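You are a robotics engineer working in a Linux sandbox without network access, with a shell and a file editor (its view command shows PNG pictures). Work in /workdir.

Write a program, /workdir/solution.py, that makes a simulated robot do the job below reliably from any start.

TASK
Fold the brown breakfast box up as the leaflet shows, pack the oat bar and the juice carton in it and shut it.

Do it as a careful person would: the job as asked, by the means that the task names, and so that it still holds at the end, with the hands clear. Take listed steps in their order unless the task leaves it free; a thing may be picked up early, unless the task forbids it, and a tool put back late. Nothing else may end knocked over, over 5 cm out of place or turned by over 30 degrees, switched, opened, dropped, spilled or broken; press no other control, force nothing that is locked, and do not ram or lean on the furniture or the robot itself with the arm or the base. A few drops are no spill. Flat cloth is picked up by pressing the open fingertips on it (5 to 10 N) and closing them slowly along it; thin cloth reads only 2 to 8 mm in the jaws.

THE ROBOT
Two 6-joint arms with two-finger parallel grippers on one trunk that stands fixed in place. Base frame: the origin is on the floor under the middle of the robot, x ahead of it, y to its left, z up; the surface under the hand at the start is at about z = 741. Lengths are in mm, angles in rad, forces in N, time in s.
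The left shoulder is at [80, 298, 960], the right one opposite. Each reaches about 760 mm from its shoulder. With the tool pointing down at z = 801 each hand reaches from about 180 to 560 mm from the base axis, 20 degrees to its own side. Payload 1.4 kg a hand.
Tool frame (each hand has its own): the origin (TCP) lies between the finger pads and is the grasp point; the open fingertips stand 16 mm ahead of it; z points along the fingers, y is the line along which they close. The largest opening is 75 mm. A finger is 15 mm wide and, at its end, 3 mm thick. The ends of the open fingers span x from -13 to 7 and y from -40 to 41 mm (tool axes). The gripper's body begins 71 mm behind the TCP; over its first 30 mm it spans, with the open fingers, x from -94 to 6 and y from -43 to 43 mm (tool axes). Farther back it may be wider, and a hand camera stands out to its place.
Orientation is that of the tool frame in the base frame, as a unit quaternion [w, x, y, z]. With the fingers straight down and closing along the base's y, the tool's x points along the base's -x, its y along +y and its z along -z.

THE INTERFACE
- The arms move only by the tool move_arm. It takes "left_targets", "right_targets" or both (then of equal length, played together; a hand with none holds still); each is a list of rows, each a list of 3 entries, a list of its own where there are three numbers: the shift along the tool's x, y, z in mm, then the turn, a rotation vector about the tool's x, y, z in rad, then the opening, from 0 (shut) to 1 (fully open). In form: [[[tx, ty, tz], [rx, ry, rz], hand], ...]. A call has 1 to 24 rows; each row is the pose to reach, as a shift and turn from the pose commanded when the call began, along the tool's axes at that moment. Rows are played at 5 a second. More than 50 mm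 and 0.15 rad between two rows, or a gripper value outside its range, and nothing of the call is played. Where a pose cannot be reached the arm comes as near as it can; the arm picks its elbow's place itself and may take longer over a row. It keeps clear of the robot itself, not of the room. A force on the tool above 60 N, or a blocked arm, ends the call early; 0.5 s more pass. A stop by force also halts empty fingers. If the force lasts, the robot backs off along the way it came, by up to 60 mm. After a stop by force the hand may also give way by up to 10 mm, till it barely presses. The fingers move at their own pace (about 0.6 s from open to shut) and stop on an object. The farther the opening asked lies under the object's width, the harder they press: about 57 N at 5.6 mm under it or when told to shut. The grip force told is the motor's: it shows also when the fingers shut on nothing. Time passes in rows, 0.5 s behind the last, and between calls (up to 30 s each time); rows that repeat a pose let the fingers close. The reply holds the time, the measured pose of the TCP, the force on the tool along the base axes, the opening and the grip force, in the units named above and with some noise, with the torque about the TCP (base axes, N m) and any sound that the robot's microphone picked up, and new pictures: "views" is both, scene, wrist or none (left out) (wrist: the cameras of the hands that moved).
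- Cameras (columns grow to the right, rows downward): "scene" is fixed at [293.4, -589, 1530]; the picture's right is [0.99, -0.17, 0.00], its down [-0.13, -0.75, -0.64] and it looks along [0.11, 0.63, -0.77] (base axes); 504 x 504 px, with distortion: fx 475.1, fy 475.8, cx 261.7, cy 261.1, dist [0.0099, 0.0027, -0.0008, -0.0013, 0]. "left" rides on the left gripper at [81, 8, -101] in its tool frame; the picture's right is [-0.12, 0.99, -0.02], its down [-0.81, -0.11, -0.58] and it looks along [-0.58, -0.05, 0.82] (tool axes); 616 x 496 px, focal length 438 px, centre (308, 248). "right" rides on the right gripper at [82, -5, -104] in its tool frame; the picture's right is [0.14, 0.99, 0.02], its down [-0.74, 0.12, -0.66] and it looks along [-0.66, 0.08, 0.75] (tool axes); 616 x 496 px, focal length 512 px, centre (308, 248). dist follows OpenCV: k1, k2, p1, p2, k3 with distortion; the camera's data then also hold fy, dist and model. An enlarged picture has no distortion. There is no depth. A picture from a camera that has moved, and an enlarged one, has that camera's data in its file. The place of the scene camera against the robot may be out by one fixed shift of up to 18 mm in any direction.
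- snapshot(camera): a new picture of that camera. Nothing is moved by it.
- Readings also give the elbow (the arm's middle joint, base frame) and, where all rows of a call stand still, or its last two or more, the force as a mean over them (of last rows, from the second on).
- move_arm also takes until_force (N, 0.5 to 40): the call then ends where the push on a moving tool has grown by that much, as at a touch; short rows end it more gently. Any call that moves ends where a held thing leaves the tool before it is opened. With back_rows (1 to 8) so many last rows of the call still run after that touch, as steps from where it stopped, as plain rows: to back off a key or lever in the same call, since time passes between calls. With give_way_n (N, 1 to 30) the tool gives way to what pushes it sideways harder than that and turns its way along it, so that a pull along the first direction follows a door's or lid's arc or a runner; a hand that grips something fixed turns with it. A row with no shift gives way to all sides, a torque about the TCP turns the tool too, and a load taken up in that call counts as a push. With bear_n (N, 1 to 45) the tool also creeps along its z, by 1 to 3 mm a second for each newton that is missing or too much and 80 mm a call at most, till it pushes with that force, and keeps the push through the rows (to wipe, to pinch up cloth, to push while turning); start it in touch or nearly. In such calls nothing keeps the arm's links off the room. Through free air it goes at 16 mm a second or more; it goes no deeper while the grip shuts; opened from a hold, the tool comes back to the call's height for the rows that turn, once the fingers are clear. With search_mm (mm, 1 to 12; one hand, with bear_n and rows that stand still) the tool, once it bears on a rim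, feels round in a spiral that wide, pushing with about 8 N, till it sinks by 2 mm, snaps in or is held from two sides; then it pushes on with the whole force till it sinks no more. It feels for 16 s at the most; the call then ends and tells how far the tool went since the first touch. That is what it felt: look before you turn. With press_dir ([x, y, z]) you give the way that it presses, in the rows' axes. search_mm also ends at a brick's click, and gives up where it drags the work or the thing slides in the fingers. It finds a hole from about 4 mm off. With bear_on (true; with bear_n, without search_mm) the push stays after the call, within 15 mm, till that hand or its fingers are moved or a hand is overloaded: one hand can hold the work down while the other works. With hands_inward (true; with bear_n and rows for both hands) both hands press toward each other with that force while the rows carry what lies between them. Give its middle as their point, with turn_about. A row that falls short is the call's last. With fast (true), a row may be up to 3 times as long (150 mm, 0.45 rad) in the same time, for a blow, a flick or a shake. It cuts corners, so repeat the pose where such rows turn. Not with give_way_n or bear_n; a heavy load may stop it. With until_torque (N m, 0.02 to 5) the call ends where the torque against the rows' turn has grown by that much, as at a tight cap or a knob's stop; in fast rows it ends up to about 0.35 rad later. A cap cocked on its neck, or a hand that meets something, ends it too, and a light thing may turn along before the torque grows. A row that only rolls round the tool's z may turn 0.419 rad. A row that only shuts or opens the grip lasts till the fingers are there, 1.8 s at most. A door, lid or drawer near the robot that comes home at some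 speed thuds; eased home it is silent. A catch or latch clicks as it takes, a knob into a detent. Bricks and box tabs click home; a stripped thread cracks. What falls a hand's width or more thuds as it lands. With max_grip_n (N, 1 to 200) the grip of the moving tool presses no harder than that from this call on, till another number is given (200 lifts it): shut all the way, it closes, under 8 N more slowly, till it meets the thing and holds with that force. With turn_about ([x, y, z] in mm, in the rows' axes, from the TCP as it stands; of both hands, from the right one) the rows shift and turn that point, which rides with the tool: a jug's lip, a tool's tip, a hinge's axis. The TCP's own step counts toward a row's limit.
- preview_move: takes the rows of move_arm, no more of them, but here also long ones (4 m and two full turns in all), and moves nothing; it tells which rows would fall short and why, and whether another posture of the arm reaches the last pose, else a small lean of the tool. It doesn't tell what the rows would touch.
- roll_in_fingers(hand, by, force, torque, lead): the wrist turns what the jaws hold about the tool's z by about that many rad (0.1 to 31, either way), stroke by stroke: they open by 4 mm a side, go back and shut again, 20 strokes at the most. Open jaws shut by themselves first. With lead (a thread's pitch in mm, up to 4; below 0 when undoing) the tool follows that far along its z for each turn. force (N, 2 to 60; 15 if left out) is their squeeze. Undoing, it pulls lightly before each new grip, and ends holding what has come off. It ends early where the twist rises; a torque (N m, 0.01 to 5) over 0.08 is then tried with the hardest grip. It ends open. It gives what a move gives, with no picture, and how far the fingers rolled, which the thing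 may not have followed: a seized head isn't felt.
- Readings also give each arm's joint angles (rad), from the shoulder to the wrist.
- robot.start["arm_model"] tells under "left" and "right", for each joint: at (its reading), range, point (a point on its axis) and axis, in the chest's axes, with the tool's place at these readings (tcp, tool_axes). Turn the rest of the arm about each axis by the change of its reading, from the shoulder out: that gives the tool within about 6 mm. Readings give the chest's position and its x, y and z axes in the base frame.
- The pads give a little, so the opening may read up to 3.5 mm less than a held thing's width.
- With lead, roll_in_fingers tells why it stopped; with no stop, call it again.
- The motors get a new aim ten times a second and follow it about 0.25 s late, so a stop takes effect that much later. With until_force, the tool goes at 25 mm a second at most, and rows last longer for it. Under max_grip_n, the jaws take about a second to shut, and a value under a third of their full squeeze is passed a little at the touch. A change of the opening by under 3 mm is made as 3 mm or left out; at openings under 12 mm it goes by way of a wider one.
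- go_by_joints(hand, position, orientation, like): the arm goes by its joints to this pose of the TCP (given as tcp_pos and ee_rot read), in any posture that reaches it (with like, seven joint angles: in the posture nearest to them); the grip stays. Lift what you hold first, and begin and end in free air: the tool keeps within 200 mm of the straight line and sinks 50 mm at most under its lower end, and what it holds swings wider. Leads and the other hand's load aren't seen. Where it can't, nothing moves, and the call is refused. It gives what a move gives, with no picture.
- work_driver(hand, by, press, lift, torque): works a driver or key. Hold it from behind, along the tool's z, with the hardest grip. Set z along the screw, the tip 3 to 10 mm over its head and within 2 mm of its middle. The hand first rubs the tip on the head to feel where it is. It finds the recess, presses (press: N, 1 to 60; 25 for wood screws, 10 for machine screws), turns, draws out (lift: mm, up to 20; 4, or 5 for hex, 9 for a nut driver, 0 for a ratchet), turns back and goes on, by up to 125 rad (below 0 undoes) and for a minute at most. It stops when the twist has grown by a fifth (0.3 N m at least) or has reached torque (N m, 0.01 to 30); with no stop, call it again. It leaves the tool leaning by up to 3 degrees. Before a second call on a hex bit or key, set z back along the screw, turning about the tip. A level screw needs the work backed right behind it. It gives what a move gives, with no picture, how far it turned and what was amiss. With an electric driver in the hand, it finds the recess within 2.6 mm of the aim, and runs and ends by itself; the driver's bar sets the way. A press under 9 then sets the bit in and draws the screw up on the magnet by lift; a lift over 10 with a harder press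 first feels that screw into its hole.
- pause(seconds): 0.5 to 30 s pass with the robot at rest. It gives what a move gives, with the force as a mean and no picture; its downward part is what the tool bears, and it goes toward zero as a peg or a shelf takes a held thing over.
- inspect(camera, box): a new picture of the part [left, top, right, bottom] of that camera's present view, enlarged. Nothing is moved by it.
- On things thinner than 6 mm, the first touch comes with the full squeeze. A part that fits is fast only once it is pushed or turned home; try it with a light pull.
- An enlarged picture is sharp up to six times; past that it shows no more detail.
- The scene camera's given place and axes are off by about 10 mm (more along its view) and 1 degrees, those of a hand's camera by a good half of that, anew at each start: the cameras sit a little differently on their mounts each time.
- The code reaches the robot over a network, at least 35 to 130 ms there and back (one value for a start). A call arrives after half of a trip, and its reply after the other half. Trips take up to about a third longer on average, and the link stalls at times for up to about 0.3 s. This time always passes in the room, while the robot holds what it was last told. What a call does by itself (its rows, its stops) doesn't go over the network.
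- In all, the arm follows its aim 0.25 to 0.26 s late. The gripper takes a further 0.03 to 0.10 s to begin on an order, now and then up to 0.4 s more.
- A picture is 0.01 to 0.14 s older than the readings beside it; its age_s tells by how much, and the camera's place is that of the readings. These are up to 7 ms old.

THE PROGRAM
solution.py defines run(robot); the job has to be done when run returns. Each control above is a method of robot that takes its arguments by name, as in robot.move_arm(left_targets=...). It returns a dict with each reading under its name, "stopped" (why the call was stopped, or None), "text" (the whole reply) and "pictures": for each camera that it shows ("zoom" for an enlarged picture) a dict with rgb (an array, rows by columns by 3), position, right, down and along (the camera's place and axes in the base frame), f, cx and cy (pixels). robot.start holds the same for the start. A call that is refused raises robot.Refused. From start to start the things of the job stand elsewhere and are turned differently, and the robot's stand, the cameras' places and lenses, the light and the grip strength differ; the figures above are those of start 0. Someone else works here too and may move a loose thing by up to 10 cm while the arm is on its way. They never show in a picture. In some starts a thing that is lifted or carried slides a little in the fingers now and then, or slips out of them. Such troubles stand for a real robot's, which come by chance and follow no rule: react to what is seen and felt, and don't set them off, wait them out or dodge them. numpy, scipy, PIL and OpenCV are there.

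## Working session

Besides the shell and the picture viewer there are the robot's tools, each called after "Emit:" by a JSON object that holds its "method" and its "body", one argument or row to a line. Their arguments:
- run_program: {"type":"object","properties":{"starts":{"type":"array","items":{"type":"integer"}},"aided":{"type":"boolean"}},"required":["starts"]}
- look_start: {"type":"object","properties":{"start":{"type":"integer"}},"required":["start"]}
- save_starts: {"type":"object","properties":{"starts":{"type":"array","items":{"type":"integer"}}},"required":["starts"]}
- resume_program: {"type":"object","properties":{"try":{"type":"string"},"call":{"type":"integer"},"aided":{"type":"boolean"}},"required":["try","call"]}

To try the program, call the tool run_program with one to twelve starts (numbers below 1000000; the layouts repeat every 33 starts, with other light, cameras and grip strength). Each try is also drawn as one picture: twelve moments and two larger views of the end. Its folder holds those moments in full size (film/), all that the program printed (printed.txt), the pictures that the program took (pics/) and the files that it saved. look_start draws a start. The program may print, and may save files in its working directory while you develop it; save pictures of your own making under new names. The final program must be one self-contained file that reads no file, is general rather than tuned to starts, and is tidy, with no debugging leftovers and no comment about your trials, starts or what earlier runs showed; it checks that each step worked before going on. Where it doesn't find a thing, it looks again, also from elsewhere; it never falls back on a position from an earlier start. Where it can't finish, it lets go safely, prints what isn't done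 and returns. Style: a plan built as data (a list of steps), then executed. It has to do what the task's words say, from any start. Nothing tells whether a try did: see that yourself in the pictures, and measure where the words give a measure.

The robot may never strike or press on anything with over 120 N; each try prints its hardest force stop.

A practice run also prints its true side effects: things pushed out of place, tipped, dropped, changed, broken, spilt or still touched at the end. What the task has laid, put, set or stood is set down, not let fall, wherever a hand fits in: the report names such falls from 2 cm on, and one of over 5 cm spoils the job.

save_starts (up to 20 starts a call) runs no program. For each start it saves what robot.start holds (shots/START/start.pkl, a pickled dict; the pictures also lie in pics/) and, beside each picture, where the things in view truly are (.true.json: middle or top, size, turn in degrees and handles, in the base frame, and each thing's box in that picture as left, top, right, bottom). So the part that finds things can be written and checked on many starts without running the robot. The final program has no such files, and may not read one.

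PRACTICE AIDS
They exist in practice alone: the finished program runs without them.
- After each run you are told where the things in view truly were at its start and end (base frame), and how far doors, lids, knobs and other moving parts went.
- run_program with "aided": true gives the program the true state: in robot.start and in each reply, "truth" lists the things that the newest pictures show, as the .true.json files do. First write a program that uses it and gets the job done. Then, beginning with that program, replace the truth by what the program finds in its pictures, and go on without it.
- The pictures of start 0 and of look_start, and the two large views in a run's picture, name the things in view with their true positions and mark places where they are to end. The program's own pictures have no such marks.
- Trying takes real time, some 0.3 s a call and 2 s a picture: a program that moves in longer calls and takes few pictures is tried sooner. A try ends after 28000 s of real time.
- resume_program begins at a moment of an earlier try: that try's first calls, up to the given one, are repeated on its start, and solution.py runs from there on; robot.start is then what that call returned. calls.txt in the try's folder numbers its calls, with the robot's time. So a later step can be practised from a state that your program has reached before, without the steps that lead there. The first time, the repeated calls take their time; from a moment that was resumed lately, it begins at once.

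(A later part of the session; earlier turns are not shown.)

View /workdir/w/m.png

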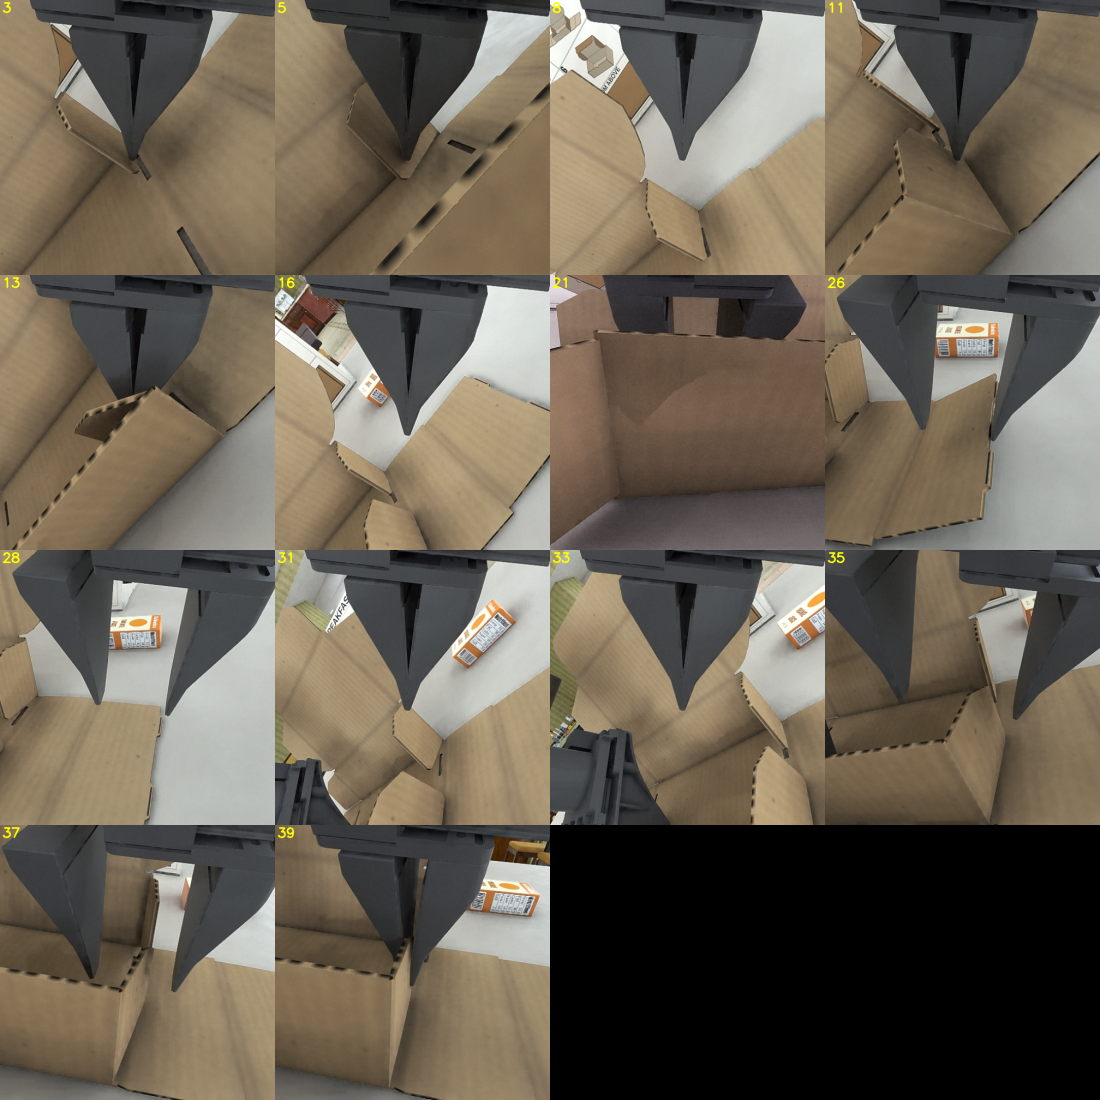

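```bash
cd /workdir; ls; ls w; wc -l w/*.py; cat w/lab.py
```

```text
dry.sh
pics
runs
shots
solution.py
start0
w
base0.py
blank.png
cal6.pkl
cal6b.pkl
cal6c.pkl
cat.py
e_back.py
kin0.py
lab.py
m.png
mont.py
mosaic.py
opt.py
sph.pkl
t1.py
t2.py
t3.py
t4.py
t5.py
t6.py
t7.py
t8.py
top.py
vis0.py
   65 w/base0.py
   14 w/cat.py
   21 w/e_back.py
   14 w/kin0.py
  310 w/lab.py
    5 w/mont.py
   29 w/mosaic.py
   27 w/opt.py
   10 w/t1.py
   45 w/t2.py
   17 w/t3.py
   16 w/t4.py
   26 w/t5.py
   38 w/t6.py
   43 w/t7.py
   12 w/t8.py
   17 w/top.py
   68 w/vis0.py
  777 total
exec(open('/workdir/w/base0.py').read())
import glob,cv2
TIP=pose([0.5,0,14],np.eye(3));inv=np.linalg.inv
def jaxes(h,F):return [-SIDE[h]*F[0][:3,2],F[1][:3,1],F[2][:3,1],F[3][:3,1],SIDE[h]*F[4][:3,0],SIDE[h]*F[5][:3,2]]
def grav(h,q):
    F=frames(h,q);ms=[(1,F[1]@[0,0,132,1],1.5),(2,F[2]@[122,0,50,1],1),(3,F[3]@[0,0,-50,1],.5),(4,F[4]@[0,0,-35,1],.4),(5,F[5]@[0,0,-75,1],.7)]
    ax=jaxes(h,F)
    return np.array([sum(np.cross(p[:3]-F[j][:3,3],[0,0,-9.81e-3*m])@ax[j] for k,p,m in ms if k>=j) for j in range(6)])
def jac(h,q):
    F=frames(h,q);p=(F[-1]@TIP)[:3,3];return np.array([np.cross(a,p-F[j][:3,3]) for j,a in enumerate(jaxes(h,F))]).T/1e3
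KP=np.array([80,80,80,10,10,10.]);F0=np.array([5,7.6,6.4,20,19,20])/1e3;F1=np.array([0,2.15,2.15,10,12,0])/1e3
FLEX=np.array([0,.7,-1.5,15,15,0])/1e3;PLAY=np.array([2.5,0,0,5,3.5,6.3])/1e3
CAL6={'left':[0.3,-14.3,-0.3,16.8,-1.5,-5.9,-4.2,-1.7,-1.1,-0.3,-0.6,-4.3,7.7,-1.4,5.8,75.1,29.9,2.1],'right':[-1.0,-17.9,0.1,10.4,0.8,-2.8,5.8,-3.0,-4.0,-1.4,-0.9,0.5,0.6,3.9,14.6,29.1,-8.3,-34.6]}
def ori(az,ld=0,lean=0):
    return rv(np.radians(lean)*np.array([-np.sin(np.radians(ld)),np.cos(np.radians(ld)),0]))@Rz(az+180)@DOWN
class Arm:
    def __init__(s,h,r):
        s.h=h;s.cal=np.array(CAL6[h]);s.q=ik(h,read(r,h));s.cmd=s.q.copy();s.des=s.q.copy();s.dir=np.zeros(6);s.op=75.;s.force=np.zeros(3);s.goal=s.tip(s.q);s.trim=np.zeros(6)
    def base(s):
        c=np.array([60,300*SIDE[s.h],900]);R=rv(s.cal[:3]/1e3);return pose(c-R@c+s.cal[3:6],R)
    def tip(s,q): return s.base()@fk(s.h,q+s.cal[12:]/1e3+FLEX*grav(s.h,q))@TIP
    def solve(s,T):
        q=ik(s.h,inv(s.base())@T@inv(TIP))
        if q is None:raise RuntimeError(f'unreachable {s.h} {T[:3,3]}')
        q=q-s.cal[12:]/1e3;q=q-FLEX*grav(s.h,q)
        if min((q-LO).min(),(HI-q).min())<.06:raise RuntimeError(f'limit {s.h} {T[:3,3]} {q}')
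        return q
class Lab:
    def __init__(s,robot):
        s.r=robot;s.last=robot.start;s.n=0;s.pics=[]
        if robot.start.get('time_s',1)>0:
            key=s.key(robot.start)
            best=min(((abs(k[0]-key[0])*3+abs(np.subtract(k[1:],key[1:])).sum(),f,v) for f in sorted(glob.glob('/workdir/runs/*/state.pkl'))[::-1][:40] for k,v in pickle.load(open(f,'rb')).items()),key=lambda e:e[0])
            s.restore(best[2]);print('resumed',best[:2])
        else:
            s.a={h:Arm(h,robot.start) for h in SIDE};s.B=None;s.truth(robot.start,0)
        s.states={}
    def key(s,r): return (r['time_s'],tuple(r['left_tcp_pos']),tuple(r['right_tcp_pos']))
    def restore(s,d):
        arms,s.B=pickle.loads(d);s.a={}
        for h in SIDE:s.a[h]=Arm.__new__(Arm);s.a[h].__dict__.update(arms[h])
    def note(s,r):
        s.last=r;s.n+=1
        for h in SIDE:s.a[h].q=ik(h,read(r,h))
        t=[l for l in r['text'].split('\n') if not l.startswith(('left_','right_','chest','time_s')) and 'joints allow' not in l]
        if t or r['stopped']:print('   !!',s.n,t,r['stopped'])
        s.states[s.key(r)]=pickle.dumps(({h:a.__dict__ for h,a in s.a.items()},s.B));pickle.dump(s.states,open('state.pkl','wb'))
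    def truth(s,r,pr=1,upd=0):
        out=[];T={t['name'][20:]:t for t in r.get('truth',[]) if t['name'].startswith('brown')}
        if '' in T:
            t=T[''];Q=[(complex(*p),complex(*T[n]['pivot'][:2])) for n,p in(('front wall',(0,-66.5)),('back wall',(0,66.5)),('left outer wall',(-108.3,0)),('right outer wall',(108.3,0))) if n in T]+[(0,complex(*t['centre'][:2]))]
            a,c=np.array(Q).T;z=((c-c.mean())*np.conj(a-a.mean())).sum()+3300*np.exp(1j*np.radians(t['yaw']));z/=abs(z);o=c.mean()-z*a.mean()
            B=pose([o.real,o.imag,t['centre'][2]-1.5],Rz(np.degrees(np.angle(z))))
            if s.B is None:s.B=B
            D=inv(s.B)@B;out.append(f" box {D[:3,3]} {np.degrees(logR(D[:3,:3])[2]):.1f} t{t['tilt']}")
            if upd:B[2,3]=s.B[2,3];s.B=B
        s.ang=getattr(s,'ang',{})
        for n,t in T.items():
            if 'now' in t:
                k=''.join(w[0] for w in n.split())
                if abs(t['now']-s.ang.get(k,0))>1.5:out.append(k+f"={t['now']:.0f}");s.ang[k]=t['now']
        if pr:print('   #',s.n,' '.join(sorted(out)))
    def sync(s,h,T):
        a=s.a[h];q=a.solve(T);M=fk(h,q);Q=Rot.from_matrix(M[:3,:3]).as_quat()
        r=s.r.go_by_joints(hand=h,position=M[:3,3].tolist(),orientation=[Q[3],*Q[:3]]);a.cmd=q.copy();a.des=q.copy();a.goal=T;a.dir*=0;s.note(r)
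    def P(s,p,*o): return s.B@pose(p,ori(*o) if np.ndim(o[0])==0 else o[0])
    def go(s,L=None,R=None,v=150,w=.6,pr=1,hold=0,**kw):
        """L,R: list of waypoints (pose, opening mm, force in box axes)"""
        g={h:([W] if not isinstance(W,list) else W) for h,W in(('left',L),('right',R)) if W is not None}
        rows={h:[] for h in g}
        for i in range(max(map(len,g.values()))):
            seg={}
            for h in g:
                a=s.a[h];W=g[h][min(i,len(g[h])-1)];W=W if isinstance(W,tuple) else (W,)
                seg[h]=(a.goal,a.op,a.force,a.goal if W[0] is None else W[0],a.op if len(W)<2 or W[1] is None else W[1],np.zeros(3) if len(W)<3 else s.B[:3,:3]@W[2])
            n=int(np.ceil(max(1,*[max(np.linalg.norm(e[3][:3,3]-e[0][:3,3])/v,np.linalg.norm(logR(e[0][:3,:3].T@e[3][:3,:3]))/w,np.linalg.norm(e[5]-e[2])/20)*5 for e in seg.values()])))
            for k in range(1,n+1):
                new={}
                for h,e in seg.items():
                    a=s.a[h];t=k/n;a.goal=mix(e[0],e[3],t);a.op=e[4];a.force=e[2]*(1-t)+e[5]*t
                    q=a.solve(a.goal);a.dir=np.clip(a.dir+(q-a.des)/.002,-1,1);a.des=q;tau=jac(h,q).T@a.force
                    new[h]=q+a.dir*(F0+F1*abs(grav(h,q)-tau))+tau/KP+a.trim
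                prev={h:rows[h][-1][0] if rows[h] else s.a[h].cmd for h in g};D=[inv(fk(h,prev[h]))@fk(h,new[h]) for h in g]
                m=int(np.ceil(max(1,*[max(np.linalg.norm(d[:3,3])/48,np.linalg.norm(logR(d[:3,:3]))/.145) for d in D])))
                for h in g:rows[h]+=[(prev[h]+(new[h]-prev[h])*(j+1)/m,s.a[h].op) for j in range(m)]
        for h in g:rows[h]+=rows[h][-1:]*hold
        s.play(rows,**kw)
        if pr:
            for h in g:s.show(h)
    def play(s,rows,**kw):
        for k in range(0,len(next(iter(rows.values()))),24):
            args={}
            for h in rows:
                a=s.a[h];I=inv(fk(h,a.cmd));D=[(I@fk(h,q),o) for q,o in rows[h][k:k+24]]
                args[h+'_targets']=[[T[:3,3].tolist(),logR(T[:3,:3]).tolist(),o/75] for T,o in D];a.cmd=rows[h][k:k+24][-1][0]
            s.note(s.r.move_arm(**args,**kw))
    def show(s,h):
        a=s.a[h];T=a.tip(a.q);I=inv(s.B);f=np.linalg.lstsq((jac(h,a.q)/KP/(F0+F1*abs(grav(h,a.q)))).T,(a.cmd-a.q)/(F0+F1*abs(grav(h,a.q)))-a.dir,rcond=None)[0]
        print(s.n,h[0],(I@a.goal)[:3,3],'err',I[:3,:3]@(T[:3,3]-a.goal[:3,3]),'f',I[:3,:3]@f,'op',s.last[h+'_opening'])
    def settle(s,h,n=2):
        a=s.a[h]
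        for i in range(n):
            e=a.des-a.q
            if np.linalg.norm(jac(h,a.q)@e)<.0008:break
            big=abs(e)>np.array([1,1,1,2,2,6])*1.2e-3;same=np.sign(e)*a.dir>.9;fr=F0+F1*abs(grav(h,a.q))
            c=np.where(big,np.where(same,a.cmd+e,a.des+np.sign(e)*fr),a.cmd);a.dir=np.where(big,np.sign(e),a.dir)
            s.play({h:[((a.cmd+c)/2,a.op),(c,a.op)]})
        s.show(h)
    def look(s,p=(0,0,30),half=70,cam=None,upd=0):
        if cam: r=s.r.snapshot(camera=cam);im=cv2.resize(r['pictures'][cam]['rgb'][::-1,::-1][:,60:-60],(504,504))
        else:
            if not hasattr(s,'sc'):s.sc=s.r.snapshot(camera='scene')['pictures']['scene'];s.n+=1
            r=zoom(s.r,(s.B@np.r_[p,1])[:3],half,s.sc);im=r['pictures']['zoom']['rgb'].copy()
        return s.add(r,im,upd)
    def add(s,r,im,upd=0):
        s.n+=1;s.truth(r,upd=upd);cv2.putText(im,str(s.n),(4,22),0,.8,(255,255,0),2);s.pics.append(im)
        c=3 if len(s.pics)<7 else 4 if len(s.pics)<17 else 5
        P=s.pics+[im*0]*(-len(s.pics)%c);M=np.vstack([np.hstack(P[i:i+c]) for i in range(0,len(P),c)]);f=min(1,1100/M.shape[1])
        cv2.imwrite('/workdir/w/m.png',cv2.resize(M[...,::-1],None,fx=f,fy=f,interpolation=cv2.INTER_AREA));return r
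def sin(d):return np.sin(np.radians(d))
def cos(d):return np.cos(np.radians(d))
def wz(b,h,y,half=50):
    if not hasattr(b,'wc'):b.wc={}
    if h not in b.wc:
        p=b.r.snapshot(camera=h)['pictures'][h];b.n+=1
        b.wc[h]=(inv(pose(p['position'],np.array([p['right'],p['down'],p['along']]).T))@fk(h,b.a[h].q),p['f'])
    M,f=b.wc[h];Q=M@[3,y,10,1];u,v=Q[:2]/Q[2]*f+(308,248)
    r=b.r.inspect(camera=h,box=[int(u-half),int(v-half*.8),int(u+half),int(v+half*.8)]);b.add(r,cv2.resize(r['pictures']['zoom']['rgb'][::-1,::-1][:,60:-60],(504,504)))

def drag(b,h,G,f=4):
    k=h[0].upper();o=(-90,0,0);go=lambda W,**kw:b.go(**{k:W},pr=0,**kw)
    for i in range(4):
        D=inv(b.B)@G;d=np.linalg.norm(D[:2,3])
        if d<12 and abs(logR(D[:3,:3])[2])<.04:break
        p=np.array([0,60,0.]);u=D[:3,3]/d
        go([(b.P(p+[0,0,40],*o),75),b.P(p+[0,0,8],*o)]);go((b.P(p+[0,0,3],*o),75,[0,0,-f]),v=30)
        b.B=mix(b.B,G,1.7);go([(None,75,u*1.5+[0,0,-f]),(b.P(p+[0,0,3],*o),75,u*2+[0,0,-f]),(None,75),b.P(p+[0,0,40],*o)],v=60)
        b.B=G;b.look(cam=h,upd=1);b.pics=[]
def finger(b,p,R,side,op):return b.P(p,R)@pose([0,-side*op/2,0],np.eye(3))
def flick(b,h,E,nd,H,A,push=5,op=50,lean=10,back=0):
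    """E edge point, nd azimuth of outward normal, H hinge foot point"""
    k=h[0].upper();go=lambda W,**kw:b.go(**{k:W},pr=0,**kw);a=b.a[h]
    n=np.array([cos(nd),sin(nd),0]);E=np.r_[E,0.];H=np.r_[H,0.]
    az=max((nd+90,nd-90),key=lambda z:cos(z-(-45 if h=='right' else -135)));R=Rx(back)@ori(az,nd,lean);side=np.sign(R[:,1]@n)
    F=lambda p:finger(b,p,R,side,op);tip=lambda:(inv(b.B)@a.tip(a.q)@[0,side*op/2,0,1])[:3]
    ax=np.cross(E-H,[0,0,1]);ax/=np.linalg.norm(ax);M=lambda t:rv(ax*np.radians(t));Z=np.array([0,0,1.])
    go([(F(E+5*n+40*Z),op),F(E+5*n+15*Z)]);go(F(E+5*n+6*Z),v=30);t=[tip()]
    go([(F(E+4*n),op,-1.5*Z),(F(E),op,-push*n-2.5*Z),(None,op,-push*n-1*Z),(None,op,-push*n),(None,op,-push*n+1*Z)],v=30);t.append(tip())
    go([(F(H+M(t)@(E-H)),op,M(t)@(-push*n+Z)) for t in np.linspace(0,A,6)[1:]],v=60);t.append(tip())
    print('flick',h,E,[np.array([(p-E)@n,p[2]]) for p in t]);b.look(cam=h)
    p=H+M(A)@(E-H);go([F(p+15*n),F(E+10*n+(p[2]+15)*Z)]);b.look(cam=h,upd=1)
def hold(b,h,p,o,f=22,op=75):
    dz=op/2*abs(ori(*o)[2,1]);b.go(**{h[0].upper():[(b.P([*p,30+dz],*o),op),b.P([*p,8+dz],*o),b.P([*p,3+dz],*o),(None,op,[0,0,-4]),(None,op,[0,0,-f])]})
def up(b,h,dz=30):
    T=b.a[h].goal.copy();T[2,3]+=dz;b.go(**{h[0].upper():[(None,),T]},pr=0)
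SPH=np.array([(1,0,0,z,44) for z in(130,200,264)]+[(2,x,0,60,r) for x,r in((30,36),(80,35),(125,35),(165,35),(205,42),(248,48))]+[(3,44,0,-36,37),(3,71,0,-76,38),(4,5,0,0,37),(6,-43,0,-145,33),(6,-44,0,-110,32)]+[(6,x,y,-88,15) for x in(-82,-8) for y in(-30,30)]+[(6,x,0,z,r) for x,z,r in((25,-108,9),(45,-110,8),(65,-114,8),(90,-118,17))]+[(6,x,y*s,z,r) for s in(-1,1) for x,y,z,r in((0,1,8,5),(-3,2,-5,6),(-10,4,-22,10),(-3,10,-52,12),(-40,8,-50,12),(-82,12,-65,10))],float)
def balls(h,q,op):
    S=SPH.copy();S[-12:,2]+=np.repeat([-op/2,op/2],6);return np.einsum('kij,kj->ki',np.array(frames(h,q))[S[:,0].astype(int),:3],np.c_[S[:,1:4],np.ones(len(S))])
def clear(Q):
    a,b=[balls(h,*Q[h]) for h in SIDE];r=SPH[:,4];d=np.linalg.norm(a[:,None]-b,axis=-1)-r-r[:,None]
    p=np.array([a,b])[:,6:];e=np.hypot(np.maximum(p[...,0]-158,0),np.maximum(abs(p[...,2]-830)-45,0))-r[6:]
    return d.min(),e.min(),np.unravel_index(d.argmin(),d.shape)
_play=Lab.play
def play(s,rows,**kw):
    n=len(next(iter(rows.values())));C=[clear({h:rows[h][i] if h in rows else (s.a[h].cmd,s.a[h].op) for h in SIDE}) for i in range(n)]+[clear({h:(s.a[h].des,s.a[h].op) for h in SIDE})]
    c=min(C);e=min(c[1] for c in C)
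    if c[0]<15 or e<15:print(f'   CLEAR {s.n+1} arm {c[0]:.0f} {[int(i) for i in c[2]]} body {e:.0f}')
    _play(s,rows,**kw)
Lab.play=play
class Dry:
    def __init__(s,run=None,call=None):
        global Lab
        s.start=dict(pickle.load(open('/workdir/shots/6/start.pkl','rb')),time_s=0)
        init=Lab.__init__
        def ini(b,r):
            init(b,r);b.B=pose([404.9,51.2,732.5],Rz(-86.3))
            if run:
                t=float(open(f'/workdir/runs/{run}_start6/calls.txt').read().split('\n')[call-1].split()[1])
                b.restore(min(pickle.load(open(f'/workdir/runs/{run}_start6/state.pkl','rb')).items(),key=lambda e:abs(e[0][0]-t))[1])
        def note(b,r):
            b.n+=1
            for a in b.a.values():a.q=a.des
        def look(b,*a,**k):b.n+=1
        Lab.__init__=ini;Lab.note=note;Lab.look=look;Lab.show=lambda *a:0
    def __getattr__(s,k):return lambda **kw:None
def ear_lift(b,h,sx,sy,A,beta,E=45,az=-90,to=None):
    k=h[0].upper();go=lambda W,**kw:b.go(**{k:W},**kw);y=sy*103
    R=ori(az,90-90*sx,90-E)@Ry(beta);side=np.sign(R[0,1]*sx);F=lambda p,op:(finger(b,p,R,side,op),op)
    pt=lambda r,a,d=1.5:[sx*(105+r*cos(a)+d*sin(a)),y,1.5+r*sin(a)-d*cos(a)]
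    go([F([sx*185,y,35],36),F([sx*180,y,7],36),F([sx*148,y,7],36),F(pt(42,25),36),F(pt(38,E),30),F(pt(16,E),20),F(pt(16,E),12)],v=80,pr=0)
    T=pose(pt(16,E,0),R);go((b.B@T,0),hold=3,max_grip_n=200)
    w='b' if sy>0 else 'f';e=h[0]+w+'e';ang=lambda a:{w+'w':a,e:E if sy>0 else np.interp(a,[30,90],[E,15])};G=inv(folded(ang(0))[e])@T;M=lambda a:b.B@folded(ang(a))[e]@G
    o='left' if h=='right' else 'right';up(b,o);b.go(**{o[0].upper():b.P([-240*sx,-30,80],-90,0,0)},pr=0)
    S=A if sy>0 else 30
    go([M(a) for a in np.linspace(0,S,7)[1:]]);b.look(cam=h)
    b.B=pose([*to[:2],b.B[2,3]],Rz(to[2]));go([M(a) for a in np.linspace(S,A,5)],v=60);b.expect(**ang(A));chk(b,h);b.look(cam=h)
    Z=A*.55-(12 if sy>0 else 5);go([M(a) for a in np.linspace(A,Z,5)[1:]],pr=0);b.expect(**ang(Z))
    go([(None,25),(None,25),M(Z)@pose([0,0,-70],np.eye(3))],v=80,pr=0);b.look(cam=h,upd=1)
def _panels():
    rect=lambda a,b,c,d:[(a,c),(b,c),(b,d),(a,d)]
    sym=lambda P:P+[(-x,y) for x,y in P[::-1]]
    D={'base':(None,0,0,rect(-108.3,108.3,-66.5,66.5)),
       'fw':('base',(0,-1),66.5,sym([(105,-66.5),(105,-135.3),(10.8,-135.3),(9.4,-130),(5.5,-125.8)])),
       'bw':('base',(0,1),66.5,rect(-105,105,66.5,135.8)),'l':('bw',(0,1),135.8,rect(-97,97,135.8,265.3)),
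       'tf':('l',(0,1),265.3,sym([(92.3,265.3),(92.3,306),(90.8,314),(86,322),(78.5,326.7),(69.5,328.4)]))}
    for k,s in(('l',-1),('r',1)):
        m=lambda P,t=1:[(s*x,t*y) for x,y in P];ear=[(105,70),(163,70),(167,73.8),(167,117.5),(142,130.6),(105,133.2)]
        D[k+'fe']=('fw',(s,0),105,m(ear,-1));D[k+'be']=('bw',(s,0),105,m(ear))
        D[k+'ow']=('base',(s,0),108.3,m(rect(108.3,177.4,-67.8,67.8)));D[k+'wt']=(k+'ow',(s,0),177.4,m(rect(177.4,184.1,-63.6,63.6)))
        D[k+'iw']=(k+'wt',(s,0),184.1,m([(184.1,-63.3),(250.3,-60.6),(250.3,60.6),(184.1,63.3)]))
        D[k+'lw']=('l',(s,0),96.8,m([(97,138.6),(107,139.8),(116.5,144.2),(125,150.5),(137,163.3),(148.5,179),(156.8,194),(156.8,237.3),(97,259)]))
    return D
PANELS=_panels()
def folded(ang):
    F={}
    for k,(par,o,d,_) in PANELS.items():
        if par is None:F[k]=np.eye(4);continue
        o=np.r_[o,0.];c=o*d+[0,0,1.5];R=rv(np.cross(o,[0,0,1])*np.radians(ang.get(k,0)));F[k]=F[par]@pose(c-R@c,R)
    return F
def polydist(P,Q):
    Q=np.array(Q,float);E=np.roll(Q,-1,0)-Q;D=P[:,None]-Q;t=((D*E).sum(-1)/(E*E).sum(-1)).clip(0,1);d=np.linalg.norm(D-t[...,None]*E,axis=-1).min(1)
    c=((D[...,1]<0)!=(D[...,1]<E[:,1]))&(D[...,0]<E[:,0]*D[...,1]/np.where(E[:,1]==0,1,E[:,1]));return np.where(c.sum(1)%2,0,d)
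FING=np.array([(x,t/2,14-s,t/2) for s in(1.5,4,7,10,14,18,23,28,34,41,49,58,68,78) for t in[np.interp(s,[0,15,35,65],[3,5.5,12,23])] for w in[np.interp(s,[0,15,35,80],[11,15,27,90])] for x in np.linspace(6-t/2,6-w+t/2,4)])
BODY=np.array([(x,y,-82,11) for x in np.linspace(-83,-5,6) for y in np.linspace(-32,32,5)])
def gaps(b,h,q,op):
    a=b.a[h];I=inv(b.B);T=I@a.tip(q)@inv(TIP);S=np.vstack([FING*[1,s,1,1]+[0,s*op/2,0,0] for s in(1,-1)]+[BODY])
    P=np.vstack([S[:,:3]@T[:3,:3].T+T[:3,3],balls(h,q,op)[:-12]@I[:3,:3].T+I[:3,3]]);r=np.r_[S[:,3],SPH[:-12,4]]
    nm=[f'f{14-z:.0f}' for z in FING[:,2]]*2+['body']*len(BODY)+['cam' if s[0]==6 and s[1]>20 else f'L{s[0]:.0f}' for s in SPH[:-12]]
    d=P[:,2]-r;out={'table':(d.min(),nm[d.argmin()])}
    for k,F in folded(b.ang).items():
        Q=(P-F[:3,3])@F[:3,:3];d=np.hypot(polydist(Q[:,:2],PANELS[k][3]),Q[:,2]-1.5)-1.5-r;out[k]=(d.min(),nm[d.argmin()])
    return out
_play2=Lab.play
def play2(s,rows,**kw):
    if isinstance(s.r,Dry):
        for h in rows:
            R=[(s.a[h].cmd,rows[h][0][1])]+rows[h];R=[(p[0]+(q[0]-p[0])*t,q[1]) for p,q in zip(R,R[1:]) for t in(.33,.67,1)]
            G=[gaps(s,h,*w) for w in R];o=[]
            for k in G[0]:
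                i=np.argmin([g[k][0] for g in G]);d,n=G[i][k]
                if d<10:o.append(f'{k}:{d:.0f}{n}@{(i+1)/len(G):.1f}')
            if o:print('  gap',s.n+1,h[0],*o)
    _play2(s,rows,**kw)
Lab.play=play2
def expect(b,**k):
    if isinstance(b.r,Dry):b.ang.update(k)
Lab.expect=expect;Lab.ang={}
_dinit=Dry.__init__
def dinit(s,*a):
    _dinit(s,*a);KP[:]=1e9;F0[:]=1e-9;F1[:]=0
Dry.__init__=dinit

def chk(b,h):
    if isinstance(b.r,Dry):print('  END',end='');b.go(**{h[0].upper():(None,)});print(end='\r')
def back_push(b,A0,A1,wait=25):
    P=b.P
    def pt(A,X=None,d=4):
        R=Rz(np.interp(A,[20,90],[-10,0]))@ori(np.interp(A,[90,135],[-90,-125]),0,np.interp(A,[20,40,110,140],[70,76,72,60]))
        r=np.interp(A,[20,90,115,138],[150,135,125,90]);X=X or np.interp(A,[90,130],[82,76])
        return P([X,66.5+r*cos(A)+d*sin(A),r*sin(A)-d*cos(A)],R)
    b.expect(bw=A0,rbe=22)
    b.go(R=[P([230,90,90],-90,-20,55),(pt(A0,200,20),0),pt(A0,180,35),pt(A0,130,35)],pr=0);b.look(cam='right')
    b.expect(bw=A0+25);b.go(R=[pt(A0+10,115,28),pt(A0+25,98,18)]);b.look(cam='right')
    S=np.linspace(A0+25,A1,3)
    for a,c in zip(S,S[1:]):
        b.expect(bw=c);b.go(R=[pt(A) for A in np.linspace(a,c,5)[1:]]);b.look(cam='right')
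    b.r.pause(seconds=wait);b.look(cam='right')
    E=62
    b.go(R=[pt(A) for A in np.linspace(A1,E,7)[1:]]+[pt(E,100,35),pt(E,210,35)],pr=0,v=80);b.look(cam='right',upd=1);b.expect(bw=78,rbe=10)
def front_push(b,A1,F,wait,X=-25,first=0):
    P=b.P
    pt=lambda A,r=56,d=3:P([X,-66.5-r*cos(A)-d*sin(A),1.5+r*sin(A)-d*cos(A)],180,270,np.interp(A,[40,140],[25,5]))
    W=lambda A,F=None:(pt(A),0,(F or np.interp(A,[50,90,140],[0,3,4.5]))*np.array([0,sin(A),cos(A)]))
    if first:
        b.go(L=[P([-180,-90,130],-120,180,15),(P([X,-130,100],180,270,15),0),P([X,-130,22],180,270,22)],pr=0)
        b.go(L=[P([X,-112,28],180,270,25)]+[W(A) for A in(60,75,90)],v=80)
    b.go(L=[W(A) for A in(90,100,110,120,130)]+[W(A1,F)],v=60);b.look(cam='left')
    for w in wait:b.r.pause(seconds=w)
    if wait:b.look(cam='left')
    b.go(L=[W(130),W(115)]+[pt(A) for A in(100,85,70,60)],v=50,pr=0);b.look(cam='left',upd=1)
def mori(sx,az,ld,lean):return ori(az,ld,lean) if sx>0 else ori(180-az,180-ld,lean)
def ear_pose(b,sx,sy,W,E,d=47,h=20,off=4):
    p=(folded({'bw':W,'fw':W})['bw' if sy>0 else 'fw']@[sx*(105+d*cos(E)+off*sin(E)),sy*(66.5+h),1.5+d*sin(E)-off*cos(E),1])[:3]
    K=np.array([[-115,-14,54],[-115,-8,49],[-130,-30,47],[-135,-60,42]] if sy>0 else [[-150,-75,22],[-135,-37,42],[-130,-20,42],[-130,-10,42]])
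    return b.P(p,mori(sx,*[np.interp(E,[0,45,100,145],k) for k in K.T]))
def ear_sweep(b,sx,sy,W,E0,E1=145,wait=10):
    h='right' if sx>0 else 'left';go=lambda W,**kw:b.go(**{h[0].upper():W},**kw);pt=lambda E,*a:ear_pose(b,sx,sy,W,E,*a)
    go([(pt(E0,100,70),0),pt(E0-20,95,30),pt(E0-30)] if sy>0 else [(pt(0,80,100),0),pt(E0-35,55,100),pt(E0-35,55)],pr=0)
    go([pt(E) for E in np.linspace(E0-10,90,5)],v=80,pr=0);b.look(cam=h)
    go([pt(E) for E in np.linspace(90,E1,4)[1:]],v=60);b.r.pause(seconds=wait);b.look(cam=h)
    go([pt(E) for E in np.linspace(E1,55,6)[1:]],v=60,pr=0);T=pt(55);go(pose(b.B[:3,:3]@[45*sx,0,65],np.eye(3))@T,pr=0);b.look(cam=h,upd=1)

def side_roll(b,sx,I0=15,Y=-8,fin=True):
    h='right' if sx>0 else 'left';k=h[0];go=lambda W,**kw:b.go(**{k.upper():W},**kw)
    def F(p,lean,op,f=(0,0,0)):
        R=Ry(sx*lean)@Rx(15)@ori(-90);return (finger(b,p,R,-np.sign(R[0,1]*sx),op),op,np.array(f,float))
    def W(o,i,lean,op,f=0,r=46):
        M=folded({k+'ow':o,k+'wt':min(i/2,90),k+'iw':i-min(i/2,90)})[k+'iw'];return F((M@[sx*(184.1+r),Y,-1.5,1])[:3],lean,op,M[:3,2]*f)
    ex=lambda o,i:(b.expect(**{k+'ow':o,k+'wt':i/2,k+'iw':i/2}),chk(b,h),b.look(cam=h))
    go([F([sx*275,Y,40],50,0),F([sx*268,Y,6],52,0),F([sx*238,Y,6],52,0)],v=80,pr=0)
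    go([W(5,25,55,0),W(20,35,58,0,.5),W(40,30,58,0,1)],v=60);ex(40,30)
    go([W(60,20,55,0,1),W(78,12,52,0,1),W(90,10,50,0,1.5)],v=80);ex(90,10)
    go([W(90,30,45,10,2),W(90,50,38,30,2.5),W(90,70,32,55,2.5),W(90,90,26,68,2.5)],v=60);ex(90,90)
    go([W(90,105,18,62,2.5),W(90,120,8,56,2.5),W(90,135,0,48,2.5)],v=40);ex(90,135)
    if fin:
        go([F([sx*(110-o),Y,z],0,o) for o,z in((40,35),(32,32),(24,30),(16,30),(8,30),(0,30))],hold=3);ex(90,180)
def carry(b,to,W=92):
    pt=lambda r:b.P([-35,-66.5-r*cos(W),1.5+r*sin(W)],180,270,90-W)
    b.go(L=[(pt(110),40),pt(45)],pr=0);b.go(L=(None,0),hold=3,pr=0)
    b.B=pose([*to[:2],b.B[2,3]],Rz(to[2]));b.go(L=pt(45),v=40,w=.2);b.settle('left');b.go(L=[(None,30),(None,30),pt(110)],pr=0);b.look(cam='left',upd=1)
```

```bash
cd /workdir; cat solution.py; cat dry.sh; tail -30 runs/035_start6/calls.txt | cut -c1-160; cat w/base0.py
```

```text
exec(open('/workdir/w/lab.py').read())
def run(robot):
    b=Lab(robot);P=b.P;b.expect(fw=93,lfe=-42,rfe=-42,bw=72)
    ear_sweep(b,1,1,74,8);b.expect(rbe=80)
    ear_sweep(b,1,-1,92,-42);b.expect(rfe=80,fw=90)
    b.go(R=P([260,-10,110],-90,0,10),pr=0)
    up(b,'left',110);b.go(L=P([-60,-5,110],-95,255,22),pr=0);hold(b,'left',(-60,-5),(-95,255,22),op=24);chk(b,'left');b.look(cam='left',upd=1)
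    flick(b,'right',(250.3,-5),0,(184,-5),55,op=40,back=10)
    b.expect(riw=20);side_roll(b,1)
python -c "
exec(open('solution.py').read());run(Dry($1))"
126 291.7 s snapshot
127 293.5 s move_arm
128 304.1 s pause
129 304.2 s snapshot
130 306.9 s move_arm
131 308.1 s move_arm
132 308.2 s snapshot
133 310.6 s move_arm
134 313.7 s move_arm
135 315.5 s move_arm
136 318.3 s move_arm
137 318.4 s snapshot
138 319.8 s move_arm
139 320.8 s move_arm
140 322.8 s move_arm
141 325.4 s move_arm
142 325.5 s snapshot
143 326.8 s move_arm
144 326.9 s snapshot
145 329.8 s move_arm
146 332.6 s move_arm
147 332.7 s snapshot
148 334.8 s move_arm
149 334.8 s snapshot
150 337.3 s move_arm
151 337.4 s snapshot
152 339.3 s move_arm
153 339.4 s snapshot
154 341.9 s move_arm
155 342.0 s snapshot
import numpy as np, pickle, os, time
from scipy.spatial.transform import Rotation as Rot
np.set_printoptions(suppress=True,precision=1,linewidth=200)
def pose(p,R):
    T=np.eye(4);T[:3,:3]=R;T[:3,3]=p;return T
def rv(v): return Rot.from_rotvec(v).as_matrix()
def Rz(d): return rv([0,0,np.radians(d)])
def Ry(d): return rv([0,np.radians(d),0])
def Rx(d): return rv([np.radians(d),0,0])
def logR(R): return Rot.from_matrix(R).as_rotvec()
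DOWN=np.diag([-1.,1,-1])
def read(r,h):
    q=r[h+'_ee_rot'];return pose(r[h+'_tcp_pos'],Rot.from_quat([*q[1:],q[0]]).as_matrix())
def mix(A,B,t):
    return pose(A[:3,3]*(1-t)+B[:3,3]*t,A[:3,:3]@rv(t*logR(A[:3,:3].T@B[:3,:3])))
class Bot:
    def __init__(s,robot):
        s.r=robot;s.last=robot.start;s.cmd={h:read(robot.start,h) for h in('left','right')};s.op={'left':1.,'right':1.};s.log=[]
    def go(s,left=None,right=None,step=40,rstep=.14,op=None,hold=0,**kw):
        g={h:T for h,T in(('left',left),('right',right)) if T is not None}
        n=max(1,*[int(np.ceil(max(np.linalg.norm(T[:3,3]-s.cmd[h][:3,3])/step,np.linalg.norm(logR(s.cmd[h][:3,:3].T@T[:3,:3]))/rstep))) for h,T in g.items()])
        P={h:[mix(s.cmd[h],T,min(1,(i+1)/n)) for i in range(n+hold)] for h,T in g.items()}
        views=kw.pop('views',None)
        m=min(margin(h,T) for h in P for T in P[h])
        if m<.05:print('UNREACHABLE',m,[T[:3,3] for T in g.values()]);return None
        for k in range(0,n+hold,24):
            a={}
            for h in g:
                if op is not None:s.op[h]=op
                I=np.linalg.inv(s.cmd[h]);a[h+'_targets']=[[(I@T)[:3,3].tolist(),logR((I@T)[:3,:3]).tolist(),s.op[h]] for T in P[h][k:k+24]]
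                s.cmd[h]=P[h][k:k+24][-1]
            if views and k+24>=n+hold:a['views']=views
            s.last=r=s.r.move_arm(**a,**kw)
            if r['stopped']:print('STOP',r['stopped']);break
        for h in g:
            M=read(r,h);print(h,'cmd',s.cmd[h][:3,3],'err',M[:3,3]-s.cmd[h][:3,3],np.degrees(logR(M[:3,:3]@s.cmd[h][:3,:3].T)),'F',r[h+'_ft_force'],r[h+'_moment'],r[h+'_opening'],r[h+'_joint angles'])
        s.log.append((dict(s.cmd),r))
        return r
SIDE={'left':1,'right':-1}
LO=np.array([-2.583,-1.536,.035,-1.536,.035,-2.059]);HI=np.array([3.019,2.059,3.054,1.536,3.107,2.059])
def frames(h,q):
    s=SIDE[h];T=np.eye(4);F=[]
    for p,w in (([60,300*s,960],[0,0,-s*q[0]]),([20,0,0],[0,q[1],0]),([0,0,264],[0,q[2]-np.pi/2,0]),([245,0,60],[0,q[3]-np.pi/2,0]),([0,0,-74],[s*(q[4]-np.pi/2),0,0]),([0,0,0],[0,0,s*q[5]])):
        T=T@pose(p,rv(w));F.append(T)
    F.append(T@pose([-44,0,-166.3],DOWN));return F
def fk(h,q): return frames(h,q)[-1]
def ik(h,T):
    s=SIDE[h];R=T[:3,:3]@DOWN;W=T[:3,3]-R@[-44,0,-166.3]-[60,300*s,960]
    a=np.arctan2(W[1],W[0]);M=rv([0,0,-a])@R
    tilt=-np.arcsin(M[1,2]);pitch=np.arctan2(M[0,2],M[2,2]);roll=np.arctan2(M[1,0],M[1,1])
    r=np.hypot(W[0],W[1])-20+74*np.sin(pitch);z=W[2]+74*np.cos(pitch)
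    L1,L2=264,np.hypot(245,60);c=(r*r+z*z-L1*L1-L2*L2)/(2*L1*L2)
    if abs(c)>1:return None
    e=np.arccos(c);q1=np.arctan2(r,z)-np.arctan2(L2*np.sin(e),L1+L2*c);q2=e+np.arctan2(60,245)
    return np.array([-s*a,q1,q2,pitch+np.pi-q1-q2,np.pi/2+s*tilt,s*roll])
def margin(h,T):
    q=ik(h,T)
    return -9 if q is None else min((q-LO).min(),(HI-q).min())
def joints(r,h): return np.delete(r[h+'_joint angles'],2)

def zoom(robot,P,half,p=None):
    p=p or robot.start['pictures']['scene'];d=np.array(P)-p['position'];z=d@p['along']
    u=d@p['right']/z*p['f']+p['cx'];v=d@p['down']/z*p['f']+p['cy']
    u=np.clip(u,half,504-half);v=np.clip(v,half,504-half)
    return robot.inspect(camera='scene',box=[int(u-half),int(v-half),int(u+half),int(v+half)])
```

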